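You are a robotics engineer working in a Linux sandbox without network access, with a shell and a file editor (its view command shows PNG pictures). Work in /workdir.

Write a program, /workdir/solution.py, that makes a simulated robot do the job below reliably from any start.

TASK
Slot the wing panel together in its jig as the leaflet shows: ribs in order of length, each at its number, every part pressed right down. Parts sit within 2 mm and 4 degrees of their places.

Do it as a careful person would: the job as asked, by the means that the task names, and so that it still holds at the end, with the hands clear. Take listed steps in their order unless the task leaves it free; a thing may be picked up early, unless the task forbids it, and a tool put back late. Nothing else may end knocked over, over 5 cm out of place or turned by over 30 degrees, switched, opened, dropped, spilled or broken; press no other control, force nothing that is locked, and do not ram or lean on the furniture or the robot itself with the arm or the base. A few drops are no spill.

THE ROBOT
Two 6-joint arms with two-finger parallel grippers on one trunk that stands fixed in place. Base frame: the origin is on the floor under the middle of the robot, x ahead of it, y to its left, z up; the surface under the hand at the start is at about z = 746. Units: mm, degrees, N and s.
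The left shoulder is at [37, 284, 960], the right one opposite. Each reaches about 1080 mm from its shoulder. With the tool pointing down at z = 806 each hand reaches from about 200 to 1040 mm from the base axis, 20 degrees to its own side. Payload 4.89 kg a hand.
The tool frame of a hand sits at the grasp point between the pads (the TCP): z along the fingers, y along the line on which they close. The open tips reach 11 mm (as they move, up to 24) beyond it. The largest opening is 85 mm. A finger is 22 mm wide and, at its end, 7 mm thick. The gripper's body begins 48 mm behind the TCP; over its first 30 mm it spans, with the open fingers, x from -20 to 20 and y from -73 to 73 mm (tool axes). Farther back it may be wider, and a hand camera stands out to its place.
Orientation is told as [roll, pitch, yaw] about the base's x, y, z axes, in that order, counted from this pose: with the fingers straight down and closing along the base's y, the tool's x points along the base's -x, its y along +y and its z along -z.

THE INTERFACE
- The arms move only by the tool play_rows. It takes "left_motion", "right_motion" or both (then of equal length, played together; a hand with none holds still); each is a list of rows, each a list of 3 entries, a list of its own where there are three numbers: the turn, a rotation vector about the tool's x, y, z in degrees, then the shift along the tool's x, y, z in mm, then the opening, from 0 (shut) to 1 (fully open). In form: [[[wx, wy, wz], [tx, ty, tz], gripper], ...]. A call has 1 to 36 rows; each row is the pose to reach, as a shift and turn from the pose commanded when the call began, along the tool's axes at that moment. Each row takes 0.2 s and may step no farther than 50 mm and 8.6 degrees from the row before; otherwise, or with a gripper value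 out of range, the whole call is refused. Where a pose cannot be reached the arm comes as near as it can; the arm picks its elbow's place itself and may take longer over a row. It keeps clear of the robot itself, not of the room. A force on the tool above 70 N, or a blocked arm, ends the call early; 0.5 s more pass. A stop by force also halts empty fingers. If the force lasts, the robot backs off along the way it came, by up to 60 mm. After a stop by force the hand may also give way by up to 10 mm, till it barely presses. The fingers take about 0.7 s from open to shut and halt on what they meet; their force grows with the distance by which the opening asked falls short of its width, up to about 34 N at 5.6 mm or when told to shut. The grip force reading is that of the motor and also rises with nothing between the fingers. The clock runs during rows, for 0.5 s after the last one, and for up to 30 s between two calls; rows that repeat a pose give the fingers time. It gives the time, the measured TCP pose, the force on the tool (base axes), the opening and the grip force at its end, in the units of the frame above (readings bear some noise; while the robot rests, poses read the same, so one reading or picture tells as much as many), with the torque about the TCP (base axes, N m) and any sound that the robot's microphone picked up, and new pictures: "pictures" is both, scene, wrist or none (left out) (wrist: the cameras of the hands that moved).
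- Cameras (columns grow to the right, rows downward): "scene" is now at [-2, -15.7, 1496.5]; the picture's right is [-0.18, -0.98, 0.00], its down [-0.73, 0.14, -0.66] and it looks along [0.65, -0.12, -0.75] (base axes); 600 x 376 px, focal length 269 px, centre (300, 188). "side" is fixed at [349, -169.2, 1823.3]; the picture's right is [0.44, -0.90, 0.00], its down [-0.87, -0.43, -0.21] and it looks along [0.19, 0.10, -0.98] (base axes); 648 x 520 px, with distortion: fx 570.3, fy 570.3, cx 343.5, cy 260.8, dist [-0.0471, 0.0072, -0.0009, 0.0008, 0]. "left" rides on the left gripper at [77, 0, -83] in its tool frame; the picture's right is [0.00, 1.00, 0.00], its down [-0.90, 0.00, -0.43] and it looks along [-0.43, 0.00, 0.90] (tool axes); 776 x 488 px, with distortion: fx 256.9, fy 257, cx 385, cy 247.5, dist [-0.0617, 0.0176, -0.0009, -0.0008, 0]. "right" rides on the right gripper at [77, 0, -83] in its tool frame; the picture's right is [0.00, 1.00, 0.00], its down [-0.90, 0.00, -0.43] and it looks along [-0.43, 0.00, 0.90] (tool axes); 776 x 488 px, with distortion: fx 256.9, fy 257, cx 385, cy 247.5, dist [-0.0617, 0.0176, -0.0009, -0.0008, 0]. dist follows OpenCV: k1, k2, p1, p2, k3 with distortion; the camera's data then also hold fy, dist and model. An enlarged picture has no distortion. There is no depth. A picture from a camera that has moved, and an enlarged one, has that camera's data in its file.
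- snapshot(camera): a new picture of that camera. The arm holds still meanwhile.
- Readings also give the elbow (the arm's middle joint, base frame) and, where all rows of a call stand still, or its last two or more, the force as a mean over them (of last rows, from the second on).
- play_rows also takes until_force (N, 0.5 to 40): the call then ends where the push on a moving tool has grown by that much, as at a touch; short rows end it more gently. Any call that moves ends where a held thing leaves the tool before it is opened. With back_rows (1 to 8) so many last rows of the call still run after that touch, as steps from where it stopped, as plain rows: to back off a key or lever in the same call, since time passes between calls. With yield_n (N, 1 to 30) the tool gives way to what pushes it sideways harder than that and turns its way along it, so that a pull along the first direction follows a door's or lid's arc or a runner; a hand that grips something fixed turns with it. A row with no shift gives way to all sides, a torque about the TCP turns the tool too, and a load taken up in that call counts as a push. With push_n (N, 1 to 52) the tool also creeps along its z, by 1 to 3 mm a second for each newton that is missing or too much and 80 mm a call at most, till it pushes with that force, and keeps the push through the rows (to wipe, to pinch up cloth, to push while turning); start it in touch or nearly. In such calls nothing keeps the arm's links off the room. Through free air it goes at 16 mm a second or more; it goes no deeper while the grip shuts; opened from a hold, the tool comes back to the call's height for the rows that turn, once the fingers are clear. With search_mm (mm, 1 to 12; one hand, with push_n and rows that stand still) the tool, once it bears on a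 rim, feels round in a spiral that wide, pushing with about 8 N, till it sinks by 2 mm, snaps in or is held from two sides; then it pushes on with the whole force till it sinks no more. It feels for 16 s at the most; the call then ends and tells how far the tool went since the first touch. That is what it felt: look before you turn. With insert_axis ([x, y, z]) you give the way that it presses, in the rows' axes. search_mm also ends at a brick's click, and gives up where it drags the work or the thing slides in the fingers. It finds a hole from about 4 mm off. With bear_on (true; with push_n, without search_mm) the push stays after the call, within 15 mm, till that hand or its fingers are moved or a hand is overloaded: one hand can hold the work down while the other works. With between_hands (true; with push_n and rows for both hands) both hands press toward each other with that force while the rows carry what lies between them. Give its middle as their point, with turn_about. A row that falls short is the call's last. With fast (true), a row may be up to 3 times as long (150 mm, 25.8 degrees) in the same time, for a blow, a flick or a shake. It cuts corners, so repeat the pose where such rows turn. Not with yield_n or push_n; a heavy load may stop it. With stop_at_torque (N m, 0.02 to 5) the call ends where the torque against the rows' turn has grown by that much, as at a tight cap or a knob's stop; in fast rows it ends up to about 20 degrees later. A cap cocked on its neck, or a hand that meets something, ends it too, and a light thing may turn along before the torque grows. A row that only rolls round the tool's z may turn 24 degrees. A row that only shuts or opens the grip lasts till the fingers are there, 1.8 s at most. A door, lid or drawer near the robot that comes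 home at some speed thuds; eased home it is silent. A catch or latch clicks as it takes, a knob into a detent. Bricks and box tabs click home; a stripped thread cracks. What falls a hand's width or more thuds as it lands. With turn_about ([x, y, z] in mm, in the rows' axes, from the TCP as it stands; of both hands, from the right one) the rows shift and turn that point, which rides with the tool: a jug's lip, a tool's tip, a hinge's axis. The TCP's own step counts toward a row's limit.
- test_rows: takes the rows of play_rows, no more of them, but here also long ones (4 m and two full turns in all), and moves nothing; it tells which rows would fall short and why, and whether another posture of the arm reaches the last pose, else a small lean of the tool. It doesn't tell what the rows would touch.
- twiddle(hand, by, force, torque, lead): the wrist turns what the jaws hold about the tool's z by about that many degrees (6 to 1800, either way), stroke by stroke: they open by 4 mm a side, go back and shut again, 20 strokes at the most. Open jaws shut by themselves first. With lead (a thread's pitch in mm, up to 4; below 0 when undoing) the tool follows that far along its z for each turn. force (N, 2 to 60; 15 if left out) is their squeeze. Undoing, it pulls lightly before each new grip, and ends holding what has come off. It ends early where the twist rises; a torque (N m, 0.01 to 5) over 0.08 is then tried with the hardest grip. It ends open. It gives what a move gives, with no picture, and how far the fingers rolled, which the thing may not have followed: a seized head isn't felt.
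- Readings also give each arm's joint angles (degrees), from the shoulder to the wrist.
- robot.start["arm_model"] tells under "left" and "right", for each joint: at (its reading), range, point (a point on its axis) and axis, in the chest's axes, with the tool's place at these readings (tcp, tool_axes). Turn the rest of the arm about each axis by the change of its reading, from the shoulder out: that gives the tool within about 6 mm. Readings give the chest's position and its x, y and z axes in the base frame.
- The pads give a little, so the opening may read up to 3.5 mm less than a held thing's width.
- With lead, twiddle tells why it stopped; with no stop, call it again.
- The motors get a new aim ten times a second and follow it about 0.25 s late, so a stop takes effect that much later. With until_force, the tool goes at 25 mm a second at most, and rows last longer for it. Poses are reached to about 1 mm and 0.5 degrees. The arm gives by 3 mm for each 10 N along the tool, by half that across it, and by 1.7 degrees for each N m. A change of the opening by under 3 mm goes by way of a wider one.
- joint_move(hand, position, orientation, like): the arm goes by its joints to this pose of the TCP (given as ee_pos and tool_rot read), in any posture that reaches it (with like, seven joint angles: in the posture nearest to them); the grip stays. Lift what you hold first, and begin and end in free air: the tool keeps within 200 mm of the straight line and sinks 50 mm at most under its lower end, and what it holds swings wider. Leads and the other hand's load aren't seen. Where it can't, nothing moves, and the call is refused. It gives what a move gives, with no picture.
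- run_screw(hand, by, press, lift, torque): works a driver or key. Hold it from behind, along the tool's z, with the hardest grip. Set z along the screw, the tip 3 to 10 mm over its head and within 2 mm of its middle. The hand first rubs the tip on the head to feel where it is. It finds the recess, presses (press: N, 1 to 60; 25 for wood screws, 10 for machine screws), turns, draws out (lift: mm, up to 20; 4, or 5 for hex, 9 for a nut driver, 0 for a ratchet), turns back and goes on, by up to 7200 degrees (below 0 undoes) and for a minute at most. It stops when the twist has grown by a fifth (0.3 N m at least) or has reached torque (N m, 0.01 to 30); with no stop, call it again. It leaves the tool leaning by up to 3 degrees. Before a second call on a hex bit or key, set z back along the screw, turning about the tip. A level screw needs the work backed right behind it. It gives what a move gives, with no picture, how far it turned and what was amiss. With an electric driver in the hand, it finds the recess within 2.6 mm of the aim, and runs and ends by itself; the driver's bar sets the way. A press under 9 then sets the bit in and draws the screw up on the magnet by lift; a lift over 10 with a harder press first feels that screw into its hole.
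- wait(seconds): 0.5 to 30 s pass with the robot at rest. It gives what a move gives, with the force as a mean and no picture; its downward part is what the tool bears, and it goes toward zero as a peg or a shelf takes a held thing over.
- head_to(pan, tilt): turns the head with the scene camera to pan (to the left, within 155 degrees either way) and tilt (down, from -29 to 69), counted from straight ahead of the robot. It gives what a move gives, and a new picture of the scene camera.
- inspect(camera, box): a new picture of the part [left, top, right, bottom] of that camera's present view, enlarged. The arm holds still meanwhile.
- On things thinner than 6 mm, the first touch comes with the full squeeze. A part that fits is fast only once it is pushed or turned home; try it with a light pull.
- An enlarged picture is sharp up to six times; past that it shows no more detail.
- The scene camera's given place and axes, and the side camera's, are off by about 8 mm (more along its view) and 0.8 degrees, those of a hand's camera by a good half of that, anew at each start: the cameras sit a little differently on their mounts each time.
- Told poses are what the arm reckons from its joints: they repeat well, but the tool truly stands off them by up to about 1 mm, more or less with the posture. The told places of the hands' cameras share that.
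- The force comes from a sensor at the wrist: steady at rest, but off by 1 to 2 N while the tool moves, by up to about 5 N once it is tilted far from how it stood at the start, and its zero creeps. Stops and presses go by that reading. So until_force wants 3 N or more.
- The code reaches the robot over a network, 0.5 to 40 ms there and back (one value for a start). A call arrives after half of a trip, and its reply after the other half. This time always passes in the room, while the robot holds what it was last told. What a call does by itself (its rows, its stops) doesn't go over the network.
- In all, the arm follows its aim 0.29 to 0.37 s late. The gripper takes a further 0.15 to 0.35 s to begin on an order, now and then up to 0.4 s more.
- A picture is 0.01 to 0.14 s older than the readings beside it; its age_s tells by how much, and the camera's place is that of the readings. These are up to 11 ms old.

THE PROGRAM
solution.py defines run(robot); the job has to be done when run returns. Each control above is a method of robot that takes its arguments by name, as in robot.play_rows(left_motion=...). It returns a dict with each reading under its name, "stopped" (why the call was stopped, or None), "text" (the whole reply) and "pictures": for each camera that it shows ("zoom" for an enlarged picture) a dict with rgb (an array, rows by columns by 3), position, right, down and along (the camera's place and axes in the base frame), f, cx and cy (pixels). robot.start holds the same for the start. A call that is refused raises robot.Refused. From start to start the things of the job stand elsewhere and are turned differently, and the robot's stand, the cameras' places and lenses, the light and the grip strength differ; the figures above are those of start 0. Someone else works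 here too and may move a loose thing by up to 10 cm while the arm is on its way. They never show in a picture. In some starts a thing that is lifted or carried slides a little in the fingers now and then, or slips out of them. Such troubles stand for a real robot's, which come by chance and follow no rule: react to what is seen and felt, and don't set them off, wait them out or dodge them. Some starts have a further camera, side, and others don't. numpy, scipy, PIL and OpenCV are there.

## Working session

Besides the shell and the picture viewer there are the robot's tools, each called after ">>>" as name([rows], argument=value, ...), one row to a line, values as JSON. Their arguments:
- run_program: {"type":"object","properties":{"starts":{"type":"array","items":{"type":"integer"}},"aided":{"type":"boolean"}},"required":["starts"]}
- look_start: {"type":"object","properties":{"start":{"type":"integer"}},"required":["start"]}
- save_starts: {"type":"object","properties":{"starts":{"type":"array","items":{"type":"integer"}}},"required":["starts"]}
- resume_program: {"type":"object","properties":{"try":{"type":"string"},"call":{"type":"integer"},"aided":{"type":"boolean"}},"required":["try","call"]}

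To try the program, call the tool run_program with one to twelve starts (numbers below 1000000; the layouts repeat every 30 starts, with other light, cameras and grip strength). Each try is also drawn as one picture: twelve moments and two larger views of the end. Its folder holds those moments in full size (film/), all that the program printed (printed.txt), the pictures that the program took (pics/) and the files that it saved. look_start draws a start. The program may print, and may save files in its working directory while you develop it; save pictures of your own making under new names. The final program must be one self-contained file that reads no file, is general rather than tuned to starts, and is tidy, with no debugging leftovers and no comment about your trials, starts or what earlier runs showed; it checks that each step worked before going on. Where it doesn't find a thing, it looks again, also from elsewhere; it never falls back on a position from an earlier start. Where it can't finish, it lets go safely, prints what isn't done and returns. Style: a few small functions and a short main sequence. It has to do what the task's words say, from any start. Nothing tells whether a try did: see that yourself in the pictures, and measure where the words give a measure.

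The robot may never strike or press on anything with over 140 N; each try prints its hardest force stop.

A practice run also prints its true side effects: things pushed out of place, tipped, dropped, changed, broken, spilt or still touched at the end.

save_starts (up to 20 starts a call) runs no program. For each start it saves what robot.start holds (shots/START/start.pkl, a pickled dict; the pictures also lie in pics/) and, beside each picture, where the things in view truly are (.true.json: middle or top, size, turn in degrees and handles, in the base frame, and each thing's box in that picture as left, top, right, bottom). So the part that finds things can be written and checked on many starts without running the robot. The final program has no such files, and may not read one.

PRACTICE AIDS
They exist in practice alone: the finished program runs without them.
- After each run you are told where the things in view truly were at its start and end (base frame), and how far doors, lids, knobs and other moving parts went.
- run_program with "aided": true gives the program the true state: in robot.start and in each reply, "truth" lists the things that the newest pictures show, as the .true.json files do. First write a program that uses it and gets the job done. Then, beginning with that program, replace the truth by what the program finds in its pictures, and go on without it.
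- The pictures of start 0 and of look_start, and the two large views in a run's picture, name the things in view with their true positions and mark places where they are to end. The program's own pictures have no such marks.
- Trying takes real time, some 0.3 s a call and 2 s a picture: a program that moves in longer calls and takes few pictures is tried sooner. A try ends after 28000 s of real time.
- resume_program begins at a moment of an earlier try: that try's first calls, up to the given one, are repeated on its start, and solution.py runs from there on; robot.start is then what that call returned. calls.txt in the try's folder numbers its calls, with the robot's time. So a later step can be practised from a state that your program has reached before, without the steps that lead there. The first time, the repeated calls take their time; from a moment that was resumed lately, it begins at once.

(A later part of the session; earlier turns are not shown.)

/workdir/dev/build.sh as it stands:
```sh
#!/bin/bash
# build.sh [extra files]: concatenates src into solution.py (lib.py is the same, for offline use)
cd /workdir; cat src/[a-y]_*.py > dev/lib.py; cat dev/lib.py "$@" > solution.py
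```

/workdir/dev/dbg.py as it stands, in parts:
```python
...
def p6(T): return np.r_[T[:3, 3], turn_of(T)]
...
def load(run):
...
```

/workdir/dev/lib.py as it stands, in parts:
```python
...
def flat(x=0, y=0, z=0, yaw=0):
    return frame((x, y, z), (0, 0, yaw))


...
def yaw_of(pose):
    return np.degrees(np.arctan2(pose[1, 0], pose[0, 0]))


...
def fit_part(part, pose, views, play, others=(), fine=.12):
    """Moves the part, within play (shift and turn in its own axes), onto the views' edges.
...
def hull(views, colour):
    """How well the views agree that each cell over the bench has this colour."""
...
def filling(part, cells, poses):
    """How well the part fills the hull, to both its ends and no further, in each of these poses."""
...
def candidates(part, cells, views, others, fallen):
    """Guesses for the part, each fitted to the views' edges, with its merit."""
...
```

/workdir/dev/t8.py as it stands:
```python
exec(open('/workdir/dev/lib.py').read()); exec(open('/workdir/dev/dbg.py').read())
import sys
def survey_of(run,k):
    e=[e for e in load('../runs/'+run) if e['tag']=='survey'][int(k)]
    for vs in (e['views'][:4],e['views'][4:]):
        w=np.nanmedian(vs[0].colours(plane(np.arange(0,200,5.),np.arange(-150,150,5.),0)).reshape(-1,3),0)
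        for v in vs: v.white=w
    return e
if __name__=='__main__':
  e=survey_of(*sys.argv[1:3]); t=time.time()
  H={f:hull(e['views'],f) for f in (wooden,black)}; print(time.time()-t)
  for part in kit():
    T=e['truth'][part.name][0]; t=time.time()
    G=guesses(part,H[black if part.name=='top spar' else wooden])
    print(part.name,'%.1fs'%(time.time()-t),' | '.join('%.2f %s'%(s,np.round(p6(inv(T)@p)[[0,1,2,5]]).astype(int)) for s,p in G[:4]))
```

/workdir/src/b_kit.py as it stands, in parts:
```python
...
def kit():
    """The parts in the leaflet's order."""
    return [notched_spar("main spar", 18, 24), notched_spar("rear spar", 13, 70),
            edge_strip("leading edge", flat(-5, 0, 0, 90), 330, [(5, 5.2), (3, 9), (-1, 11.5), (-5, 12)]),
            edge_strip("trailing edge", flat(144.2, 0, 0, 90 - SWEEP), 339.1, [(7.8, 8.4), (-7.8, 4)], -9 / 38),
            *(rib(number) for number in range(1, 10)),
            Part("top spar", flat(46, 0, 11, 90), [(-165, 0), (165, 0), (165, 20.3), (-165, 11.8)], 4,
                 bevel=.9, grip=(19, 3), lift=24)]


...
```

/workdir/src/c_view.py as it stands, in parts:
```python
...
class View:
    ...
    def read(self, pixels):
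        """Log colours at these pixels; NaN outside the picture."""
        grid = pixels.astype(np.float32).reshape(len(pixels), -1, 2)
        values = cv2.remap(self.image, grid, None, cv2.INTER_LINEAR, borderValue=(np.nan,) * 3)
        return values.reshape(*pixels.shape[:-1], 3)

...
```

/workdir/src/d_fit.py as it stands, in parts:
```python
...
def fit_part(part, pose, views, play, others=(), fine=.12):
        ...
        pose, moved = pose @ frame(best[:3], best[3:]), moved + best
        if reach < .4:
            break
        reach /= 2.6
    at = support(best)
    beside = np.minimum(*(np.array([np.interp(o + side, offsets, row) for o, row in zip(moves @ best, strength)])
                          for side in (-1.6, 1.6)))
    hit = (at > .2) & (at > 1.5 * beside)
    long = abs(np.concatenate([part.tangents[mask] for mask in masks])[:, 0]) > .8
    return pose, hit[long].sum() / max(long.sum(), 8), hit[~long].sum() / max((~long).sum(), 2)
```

```bash
cd /workdir/dev; python - <<'E'
s=open('t8.py').read()
s=s[:s.index("if __name__")].replace("    for vs in (e['views'][:4],e['views'][4:]):","    for vs in (e['views'][:4],e['views'][4:]) if getattr(e['views'][0],'white',None) is None else ():")
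open('t8.py','w').write(s)
E
cat > t9.py <<'E'
exec(open('/workdir/dev/t8.py').read())
for run in sys.argv[1:]:
  e=survey_of(run,0); t=time.time()
  H={f:hull(e['views'],f) for f in ('wood','black')}; out=[]
  for part in kit():
    T=e['truth'][part.name][0]; good=bad=0
    for m,_,p in candidates(part,H[part.colour],e['views'],[],False):
        d=p6(inv(T)@p); ok=abs(d[:3]).max()<3.5 and (abs(d[5])<3 or part.symmetric)
        if ok: good=max(good,m)
        else: bad=max(bad,m)
    out.append('%s %.2f/%.2f'%(part.name[:2]+part.name[-1:]*(not part.long),good,bad))
  print(run,'%.0fs'%(time.time()-t),' '.join(out))
E
(python t9.py 023_start1 020_start8 020_start10 020_start19 > /tmp/a.txt &  python t9.py 020_start22 020_start23 020_start27 019_start6 019_start25 > /tmp/b.txt; wait); cat /tmp/a.txt /tmp/b.txt
```

```text
023_start1 55s ma 1.86/1.65 re 2.01/1.48 le 1.81/1.52 tr 1.99/1.75 ri1 2.03/1.65 ri2 2.09/1.78 ri3 2.24/1.67 ri4 2.04/1.84 ri5 2.11/1.67 ri6 2.02/1.58 ri7 2.09/1.57 ri8 2.01/1.54 ri9 2.00/1.57 to 1.80/1.33
020_start8 50s ma 2.08/1.66 re 2.16/1.64 le 2.14/1.64 tr 2.30/1.90 ri1 2.22/1.94 ri2 2.27/1.97 ri3 2.29/2.01 ri4 2.33/1.96 ri5 2.28/1.94 ri6 2.26/1.88 ri7 2.26/1.83 ri8 2.24/1.84 ri9 2.22/1.77 to 2.07/1.52
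020_start10 48s ma 2.11/1.75 re 2.24/1.75 le 2.16/1.78 tr 2.11/1.72 ri1 2.18/1.95 ri2 2.25/2.07 ri3 2.31/2.10 ri4 2.29/2.05 ri5 2.31/2.01 ri6 2.27/2.04 ri7 2.36/1.90 ri8 2.29/2.04 ri9 2.22/1.83 to 2.10/1.62
020_start19 54s ma 2.05/1.71 re 2.24/1.58 le 0.00/1.68 tr 2.31/1.97 ri1 2.10/1.81 ri2 2.18/1.83 ri3 2.21/1.94 ri4 2.17/1.90 ri5 2.22/1.83 ri6 2.20/1.74 ri7 2.11/1.64 ri8 2.08/1.82 ri9 2.07/1.79 to 2.23/1.79
020_start22 56s ma 2.04/1.76 re 2.17/1.71 le 0.00/1.68 tr 2.04/1.59 ri1 1.96/1.77 ri2 2.14/1.98 ri3 2.23/2.13 ri4 2.19/2.05 ri5 2.16/1.87 ri6 2.11/1.66 ri7 2.21/1.95 ri8 2.20/1.94 ri9 2.17/1.72 to 1.95/1.60
020_start23 45s ma 2.02/1.75 re 2.09/1.72 le 2.07/1.76 tr 2.16/1.85 ri1 2.13/1.90 ri2 2.19/1.97 ri3 2.26/2.05 ri4 2.29/1.90 ri5 2.30/1.91 ri6 2.21/1.85 ri7 2.27/1.87 ri8 2.22/1.85 ri9 2.15/1.79 to 1.94/1.56
020_start27 57s ma 2.03/1.77 re 2.17/1.71 le 1.92/1.66 tr 2.18/1.90 ri1 2.10/1.82 ri2 2.20/1.75 ri3 2.20/1.92 ri4 2.24/1.89 ri5 2.25/1.72 ri6 2.10/1.76 ri7 2.20/1.79 ri8 2.09/1.74 ri9 2.07/1.80 to 1.86/1.45
019_start6 50s ma 2.04/1.89 re 2.23/1.82 le 2.27/1.80 tr 2.30/1.96 ri1 2.23/1.93 ri2 2.25/2.03 ri3 2.31/2.12 ri4 2.31/2.07 ri5 2.26/1.94 ri6 2.26/1.86 ri7 2.33/1.82 ri8 2.24/1.99 ri9 2.23/1.83 to 2.12/1.64
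019_start25 22s ma 2.04/1.77 re 2.09/1.68 le 1.98/1.68 tr 2.18/1.75 ri1 2.12/1.94 ri2 2.23/2.01 ri3 2.29/2.06 ri4 2.30/2.02 ri5 2.27/1.94 ri6 2.20/1.79 ri7 2.21/1.86 ri8 2.29/1.81 ri9 2.16/1.81 to 1.89/1.28
```

```bash
cd /workdir/dev; cat > t12.py <<'E'
exec(open('/workdir/dev/t8.py').read())
run,k,name=sys.argv[1:4]; fallen=len(sys.argv)>4
e=survey_of(run,k); part={p.name:p for p in kit()}[name]; H=hull(e['views'],part.colour); T=e['truth'][name][0]
print('true',T[:3,3],yaw_of(T),filling(part,H,T[None]),fit_part(part,T,e['views'],(5,2,0,0,0,.6),fine=.4)[1:])
for m,_,p in candidates(part,H,e['views'],[],fallen): print('%.2f'%m,p[:3,3],Rotation.from_matrix(p[:3,:3]).as_euler('xyz',degrees=True),filling(part,H,p[None]))
E
python t12.py 020_start19 0 "leading edge" & python t12.py 020_start22 0 "leading edge" > /tmp/a.txt; wait; cat /tmp/a.txt
```

```text
true [ 207.24 -434.82  -11.75] 8.058424864047836 [0.45] (np.float64(0.7873015873015873), np.float64(0.9090909090909091))
1.67 [ 94.81 -69.36   0.  ] [0.   0.   9.14] [0.64]
1.62 [ 95.96 -74.65   0.  ] [   0.      0.   -170.85] [0.71]
1.52 [ 120.15 -232.45    0.  ] [  0.     0.   179.91] [0.72]
1.45 [ 119.37 -232.06    0.  ] [0.   0.   0.15] [0.69]
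1.52 [ 206.72 -435.89  -12.  ] [   0.      0.   -171.55] [0.53]
true [ 121.12 -327.44   -0.3 ] -179.8553455098799 [0.53] (np.float64(0.8945454545454545), np.float64(0.9473684210526315))
1.68 [ 58.87 -21.17   0.  ] [ 0.    0.   50.75] [0.85]
1.68 [ 56.79 -18.74   0.  ] [   0.      0.   -129.13] [0.69]
1.52 [ 120.54 -229.63    0.  ] [ 0.    0.   -0.08] [0.62]
1.65 [ 119.33 -233.18    0.  ] [  0.     0.   179.87] [0.77]
2.00 [ 120.22 -327.75    0.  ] [   0.      0.   -179.99] [0.56]
```

```bash
cd /workdir; python - <<'E'
s=open('src/d_fit.py').read()
old=s[s.index("    long = abs(np.concatenate"):]
new='''    points, tangents = (np.concatenate([rows[mask] for mask in masks]) for rows in (part.points, part.tangents))
    long = abs(tangents[:, 0]) > .8
    tips = [hit[tip].mean() for tip in ~long & (abs(points[:, 0] - part.ends[:, None]) < 2.5) if tip.sum() > 1]
    fit_part.tips = tips  #DBG
    return pose, hit[long].sum() / max(long.sum(), 8), hit[~long].sum() / max((~long).sum(), 2)
'''
s=s.replace(old,new); open('src/d_fit.py','w').write(s)
E
dev/build.sh dev/dbg.py; cd dev; cat > t13.py <<'E'
exec(open('/workdir/dev/t8.py').read())
K={p.name:p for p in kit()}
for run in sys.argv[1:]:
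  seen=set(); print(run)
  for e in load('../runs/'+run):
    n=e['tag'][:-5]
    if e['tag'].endswith(' look') and n not in seen:
        seen.add(n); part=K[n]; out=[]
        alts=[(part,e['pose'])]
        if n.startswith('rib'): alts+=[(K['rib %d'%k],e['pose']) for k in (int(n[-1])-1,int(n[-1])+1) if 1<=k<=9]
        else: alts+=[(part,e['pose']@flat(38)),(part,e['pose']@flat(yaw=180))]
        for q,T in alts:
            _,a,b=fit_part(q,T,e['views'],(6,6,0,0,0,2)); out.append('%.2f %.2f %s'%(a,b,np.round(fit_part.tips,1)))
        print('%-9s'%n[:9],' | '.join(out))
E
python t13.py 023_start1 020_start22 > /tmp/a.txt & python t13.py 020_start19 020_start27; wait; cat /tmp/a.txt
```

```text
020_start19
rear spar 0.99 0.92 [1.] | 1.00 0.90 [0.] | 0.99 0.92 [1.]
main spar 0.99 0.90 [1.] | 0.97 0.88 [0.] | 0.99 0.90 [1.]
leading e 1.00 1.00 [1.] | 1.00 0.00 [0.] | 0.71 0.83 [0.8]
trailing  1.00 1.00 [1.] | 0.97 0.25 [0.2] | 1.00 1.00 [1.]
rib 1     1.00 1.00 [1. 1.] | 1.00 0.94 [1. 0.]
rib 2     1.00 1.00 [1. 1.] | 0.95 0.94 [1. 0.] | 1.00 0.94 [1. 0.]
rib 3     1.00 1.00 [1. 1.] | 0.94 0.94 [1. 0.] | 1.00 0.94 [1. 0.]
rib 4     1.00 1.00 [1. 1.] | 0.94 0.94 [1. 0.] | 1.00 0.94 [1. 0.]
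rib 5     1.00 1.00 [1. 1.] | 0.94 0.94 [1. 0.] | 1.00 0.94 [1. 0.]
rib 6     1.00 1.00 [1. 1.] | 0.94 0.94 [1. 0.] | 1.00 0.94 [1. 0.]
rib 7     1.00 1.00 [1. 1.] | 0.93 0.94 [1. 0.] | 1.00 0.94 [1. 0.]
rib 8     1.00 1.00 [1. 1.] | 0.94 0.94 [1. 0.] | 1.00 0.85 [1. 0.]
rib 9     1.00 0.90 [1. 1.] | 0.97 0.88 [1. 0.]
top spar  0.99 1.00 [1.] | 0.96 0.50 [0.5] | 0.98 1.00 [1.]
020_start27
rear spar 1.00 0.89 [1.  0.5] | 0.93 0.81 [0.] | 1.00 0.89 [0.5 1. ]
main spar 1.00 0.91 [1. 1.] | 0.98 0.89 [0.] | 1.00 0.91 [1. 1.]
leading e 1.00 1.00 [1. 1.] | 0.97 0.33 [0.3] | 0.95 0.92 [1.  0.8]
trailing  1.00 1.00 [1. 1.] | 0.99 0.25 [0.2] | 1.00 0.75 [0.9 0.6]
rib 1     1.00 1.00 [1. 1.] | 1.00 0.95 [1. 0.]
rib 2     1.00 1.00 [1. 1.] | 0.96 0.95 [1. 0.] | 1.00 0.95 [1. 0.]
rib 3     1.00 1.00 [1. 1.] | 0.95 0.95 [1. 0.] | 1.00 0.95 [1. 0.]
rib 4     1.00 1.00 [1. 1.] | 0.94 0.95 [1. 0.] | 1.00 0.95 [1. 0.]
rib 5     1.00 1.00 [1. 1.] | 0.94 0.95 [1. 0.] | 1.00 0.95 [1. 0.]
rib 6     1.00 1.00 [1. 1.] | 0.97 0.95 [1. 0.] | 1.00 0.95 [1. 0.]
rib 7     1.00 1.00 [1. 1.] | 0.93 0.95 [1. 0.] | 1.00 0.95 [1. 0.]
rib 8     1.00 1.00 [1. 1.] | 0.94 0.95 [1. 0.] | 1.00 0.87 [1. 0.]
rib 9     1.00 0.95 [1. 1.] | 0.97 0.98 [1.  0.5]
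top spar  0.99 1.00 [1. 1.] | 0.95 0.00 [0.] | 0.97 0.75 [1.  0.5]
023_start1
rear spar 1.00 0.90 [1. 1.] | 0.98 0.87 [0.] | 1.00 0.90 [1. 1.]
main spar 0.99 0.92 [1. 1.] | 0.91 0.83 [0.] | 0.99 0.92 [1. 1.]
leading e 0.92 1.00 [1. 1.] | 0.85 0.00 [0.] | 1.00 1.00 [1. 1.]
trailing  1.00 1.00 [1. 1.] | 0.98 0.25 [0.2] | 1.00 0.87 [1.  0.7]
rib 1     1.00 0.98 [1. 1.] | 1.00 0.95 [1. 0.]
rib 2     1.00 1.00 [1. 1.] | 0.95 0.95 [1. 0.] | 1.00 0.95 [1. 0.]
rib 3     1.00 1.00 [1. 1.] | 0.95 0.95 [1. 0.] | 1.00 0.95 [1. 0.]
rib 4     1.00 1.00 [1. 1.] | 0.94 0.95 [1. 0.] | 1.00 0.95 [1. 0.]
rib 5     1.00 1.00 [1. 1.] | 0.94 0.95 [1. 0.] | 1.00 0.95 [1. 0.]
rib 6     1.00 1.00 [1. 1.] | 0.94 0.95 [1. 0.] | 1.00 0.95 [1. 0.]
rib 7     1.00 1.00 [1. 1.] | 0.93 0.95 [1. 0.] | 1.00 0.95 [1. 0.]
rib 8     1.00 1.00 [1. 1.] | 0.94 0.95 [1. 0.] | 1.00 0.87 [1. 0.]
rib 9     1.00 0.91 [1. 1.] | 0.97 0.95 [1. 0.]
top spar  0.98 1.00 [1. 1.] | 0.95 0.00 [0.] | 0.96 0.50 [1. 0.]
020_start22
rear spar 0.99 0.94 [1. 1.] | 0.98 0.92 [0.] | 0.99 0.94 [1. 1.]
main spar 1.00 0.91 [1. 1.] | 0.98 0.91 [0.] | 1.00 0.91 [1. 1.]
leading e 0.99 1.00 [1. 1.] | 0.95 0.33 [0.3] | 0.90 0.91 [1.  0.8]
trailing  1.00 1.00 [1. 1.] | 0.96 0.25 [0.2] | 1.00 0.69 [0.9 0.5]
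rib 1     1.00 1.00 [1. 1.] | 1.00 0.94 [1. 0.]
rib 2     1.00 1.00 [1. 1.] | 0.95 0.94 [1. 0.] | 1.00 0.94 [1. 0.]
rib 3     1.00 1.00 [1. 1.] | 0.94 0.94 [1. 0.] | 1.00 0.94 [1. 0.]
rib 4     1.00 1.00 [1. 1.] | 0.94 0.95 [1. 0.] | 1.00 0.94 [1. 0.]
rib 5     1.00 1.00 [1. 1.] | 0.94 0.94 [1. 0.] | 1.00 0.94 [1. 0.]
rib 6     1.00 1.00 [1. 1.] | 0.97 0.94 [1. 0.] | 1.00 0.94 [1. 0.]
rib 7     1.00 1.00 [1. 1.] | 0.95 0.94 [1. 0.] | 1.00 0.94 [1. 0.]
rib 8     1.00 1.00 [1. 1.] | 0.94 0.95 [1. 0.] | 1.00 0.87 [1. 0.]
rib 9     1.00 0.92 [1. 1.] | 0.97 0.94 [1. 0.]
top spar  1.00 1.00 [1.] | 0.96 0.00 [0.] | 1.00 1.00 [1.]
```

```bash
cd /workdir/dev; cat > t14.py <<'E'
exec(open('/workdir/dev/t8.py').read())
K={p.name:p for p in kit()}
for run in sys.argv[1:]:
  seen=set(); out={}
  for e in load('../runs/'+run):
    n,kind=e['tag'].rsplit(' ',1) if ' ' in e['tag'] else ('','')
    if n in ('leading edge','trailing edge','top spar') and kind in('held','after') and e['tag'] not in seen:
        seen.add(e['tag']); part=K[n]
        others=[(p,p.place) for p in list(K.values())[:list(K).index(n)]]
        r=[fit_part(part,T,e['views'],(8,.8,6,.5,5,.4) if kind=='held' else (3,.5,6,.5,2,.4),others)[1:]+(min(fit_part.tips,default=-1),) for T in (e['pose'],e['pose']@flat(yaw=180))]
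        out.setdefault(n,[]).append('%s %.2f %.2f %.1f / %.2f %.2f %.1f'%(kind[0],*r[0],*r[1]))
    if e['tag']=='survey' and 's' not in seen:
        seen.add('s')
        for n in ('leading edge','trailing edge','top spar'):
            r=[fit_part(K[n],T,e['views'],(5,2,0,0,0,.6),fine=.4)[1:] for T in (e['truth'][n][0],e['truth'][n][0]@flat(yaw=180))]
            out.setdefault(n,[]).append('s %.2f %.2f / %.2f %.2f'%(*r[0],*r[1]))
  for n,o in out.items(): print(run[4:],n[:4],' | '.join(o))
E
python t14.py 023_start1 020_start22 020_start8 019_start6 > /tmp/a.txt & python t14.py 020_start19 020_start27 020_start10 020_start23; wait; cat /tmp/a.txt
```

```text
start19 lead s 0.79 0.91 / 0.46 0.88 | h 0.96 1.00 1.0 / 0.74 0.50 0.4 | a 0.88 1.00 1.0 / 0.75 0.72 0.6
start19 trai s 0.88 1.00 / 0.64 0.89 | h 0.99 0.90 0.8 / 0.78 0.50 0.2 | a 0.98 1.00 1.0 / 0.72 0.69 0.5
start19 top  s 0.96 1.00 / 0.72 0.69 | h 0.99 1.00 1.0 / 0.77 0.94 0.9 | a 0.97 1.00 1.0 / 0.56 0.78 0.6
start27 lead s 0.67 0.85 / 0.54 0.81 | h 0.97 0.88 0.8 / 0.76 0.50 0.4 | a 0.95 1.00 1.0 / 0.77 0.61 0.3
start27 trai s 0.73 0.94 / 0.55 0.86 | h 0.98 0.90 0.9 / 0.59 0.56 0.5 | a 0.97 0.95 0.9 / 0.67 0.62 0.4
start27 top  s 0.81 0.71 / 0.59 0.54 | h 0.95 1.00 1.0 / 0.78 0.89 0.8 | a 0.98 1.00 1.0 / 0.57 0.78 0.6
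start10 lead s 0.84 0.97 / 0.71 0.85 | h 1.00 1.00 1.0 / 0.86 0.72 0.7 | a 0.99 1.00 1.0 / 0.81 0.78 0.6
start10 trai s 0.87 0.98 / 0.60 0.90 | h 0.99 0.90 0.8 / 0.59 0.25 0.2 | a 0.96 0.95 0.9 / 0.63 0.56 0.4
start10 top  s 0.96 1.00 / 0.67 0.69 | h 0.98 1.00 1.0 / 0.80 0.83 0.7 | a 0.99 1.00 1.0 / 0.60 0.83 0.8
start23 lead s 0.72 0.92 / 0.65 0.85 | h 0.98 1.00 1.0 / 0.70 0.44 0.3 | a 0.97 0.94 0.9 / 0.67 0.67 0.4
start23 trai s 0.77 0.89 / 0.58 0.90 | h 0.99 0.95 0.9 / 0.55 0.44 0.4 | a 0.97 1.00 1.0 / 0.71 0.62 0.5
start23 top  s 0.86 0.92 / 0.65 0.72 | h 1.00 1.00 1.0 / 0.79 1.00 1.0 | a 0.99 1.00 1.0 / 0.59 0.89 0.8
start1 lead s 0.60 0.69 / 0.64 0.72 | h 0.98 1.00 1.0 / 0.72 0.56 0.3 | a 0.95 0.94 0.9 / 0.74 0.72 0.4
start1 trai s 0.71 0.61 / 0.51 0.83 | h 0.98 1.00 1.0 / 0.58 0.44 0.4 | a 0.98 0.95 0.9 / 0.59 0.56 0.2
start1 top  s 0.71 0.85 / 0.53 0.62 | h 0.95 1.00 1.0 / 0.75 0.83 0.7 | a 0.95 1.00 1.0 / 0.59 0.78 0.6
start22 lead s 0.89 0.95 / 0.71 0.87 | h 0.99 1.00 1.0 / 0.79 0.61 0.6 | a 0.98 1.00 1.0 / 0.78 0.78 0.6
start22 trai s 0.84 1.00 / 0.58 0.90 | h 0.99 0.81 0.7 / 0.59 0.38 0.2 | a 0.99 1.00 1.0 / 0.67 0.62 0.5
start22 top  s 0.95 0.95 / 0.68 0.65 | h 0.98 1.00 1.0 / 0.77 0.83 0.7 | a 0.97 1.00 1.0 / 0.61 0.78 0.6
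start8 lead s 0.80 0.96 / 0.67 0.86 | h 1.00 1.00 1.0 / 0.79 0.61 0.3 | a 0.97 0.94 0.9 / 0.77 0.67 0.4
start8 trai s 0.84 1.00 / 0.64 0.87 | h 0.99 1.00 1.0 / 0.62 0.50 0.5 | a 0.97 1.00 1.0 / 0.73 0.62 0.5
start8 top  s 0.94 1.00 / 0.68 0.69 | h 1.00 0.94 0.9 / 0.75 0.78 0.6 | a 1.00 1.00 1.0 / 0.56 0.72 0.6
start6 lead s 0.91 0.97 / 0.69 0.78 | h 0.99 1.00 1.0 / 0.87 0.72 0.7 | a 0.97 1.00 1.0 / 0.73 0.72 0.6
start6 trai s 0.85 1.00 / 0.65 0.85 | h 0.98 1.00 1.0 / 0.59 0.44 0.4 | a 0.95 1.00 1.0 / 0.75 0.56 0.4
start6 top  s 0.94 0.97 / 0.70 0.72 | h 1.00 1.00 1.0 / 0.83 0.83 0.7 | a 1.00 1.00 1.0 / 0.60 0.89 0.8
```

```bash
cd /workdir/dev; cat > t14.py <<'E'
exec(open('/workdir/dev/t8.py').read())
K={p.name:p for p in kit()}
for run in sys.argv[1:]:
  seen=set(); out={}
  for e in load('../runs/'+run):
    n,kind=e['tag'].rsplit(' ',1) if ' ' in e['tag'] else ('','')
    if n in K and n not in ('leading edge','trailing edge','top spar') and kind in('held','after') and e['tag'] not in seen:
        seen.add(e['tag']); part=K[n]
        others=[(p,p.place) for p in list(K.values())[:list(K).index(n)]]
        r=fit_part(part,e['pose'],e['views'],(1,.5,1,.5,.5,.4),others)
        out.setdefault(kind,[]).append('/'.join('%.0f'%(9*t) for t in fit_part.tips))
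    if e['tag']=='survey' and 's' not in seen:
        seen.add('s')
        for n in K:
            fit_part(K[n],e['truth'][n][0],e['views'],(5,2,0,0,0,200/K[n].length),fine=.4)
            out.setdefault('survey',[]).append('/'.join('%.0f'%(9*t) for t in fit_part.tips))
            if n[:3]=='rib' and n!='rib 9':
                fit_part(K['rib %d'%(int(n[-1])+1)],e['truth'][n][0],e['views'],(5,2,0,0,0,200/K[n].length),fine=.4)
                out.setdefault('wrong',[]).append('/'.join('%.0f'%(9*t) for t in fit_part.tips))
  for n,o in out.items(): print(run[4:],n[:4],' '.join(o))
E
python t14.py 023_start1 020_start22 > /tmp/a.txt & python t14.py 020_start19 020_start27; wait; cat /tmp/a.txt
```

```text
start19 surv 7/9 9/7 8 9/9 8/9 8/7 8/6 8/8 7/8 8/6 8/8 8/8 8/7 9/9
start19 wron 8/2 8/3 8/1 8/1 7/2 8/2 8/1 8/2
start19 held 9/8 9/9 8/9 8/9 9/9 9/9 9/9 9/9 9/9 8/9 8/9
start19 afte 7/9 9/9 7/7 6/9 8/9 9/9 8/9 9/9 5/9 4/9 7/9
start27 surv 7/7 8/8 6/8 8/9 6/6 7/9 8/9 8/8 7/9 7/9 7/8 8/6 6/7 6/6
start27 wron 6/1 7/2 8/1 8/2 7/1 7/2 7/2 7/2
start27 held 8/8 8/8 7/5 7/7 9/9 9/7 9/9 9/9 8/9 8/9 8/5
start27 afte 6/8 7/8 5/9 8/7 7/9 8/9 9/9 9/9 8/9 6/9 5/9
start1 surv 8/8 8/9 5/8 2/9 6/7 7/7 8/6 6/8 7/7 7/7 8/6 7/5 6/6 9/7
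start1 wron 6/2 8/3 7/2 6/1 7/3 6/2 7/1 7/1
start1 held 8/9 8/7 8/9 9/7 9/9 9/9 9/9 9/9 9/7 9/9 8/5
start1 afte 7/8 8/7 7/9 8/9 8/9 9/9 9/7 9/9 8/5 6/9 7/9
start22 surv 7/8 5/7 9/8 9/9 6/8 7/9 6/9 8/9 8/8 8/7 8/8 7/7 8/7 9/8
start22 wron 6/2 7/2 7/2 8/1 8/2 8/2 8/2 7/3
start22 held 8/9 9/9 8/9 7/7 9/9 9/9 9/5 9/9 9/5 8/7 8/9
start22 afte 8/8 7/8 8/7 8/9 8/9 9/9 9/9 4/5 5/7 5/7 5/9
```

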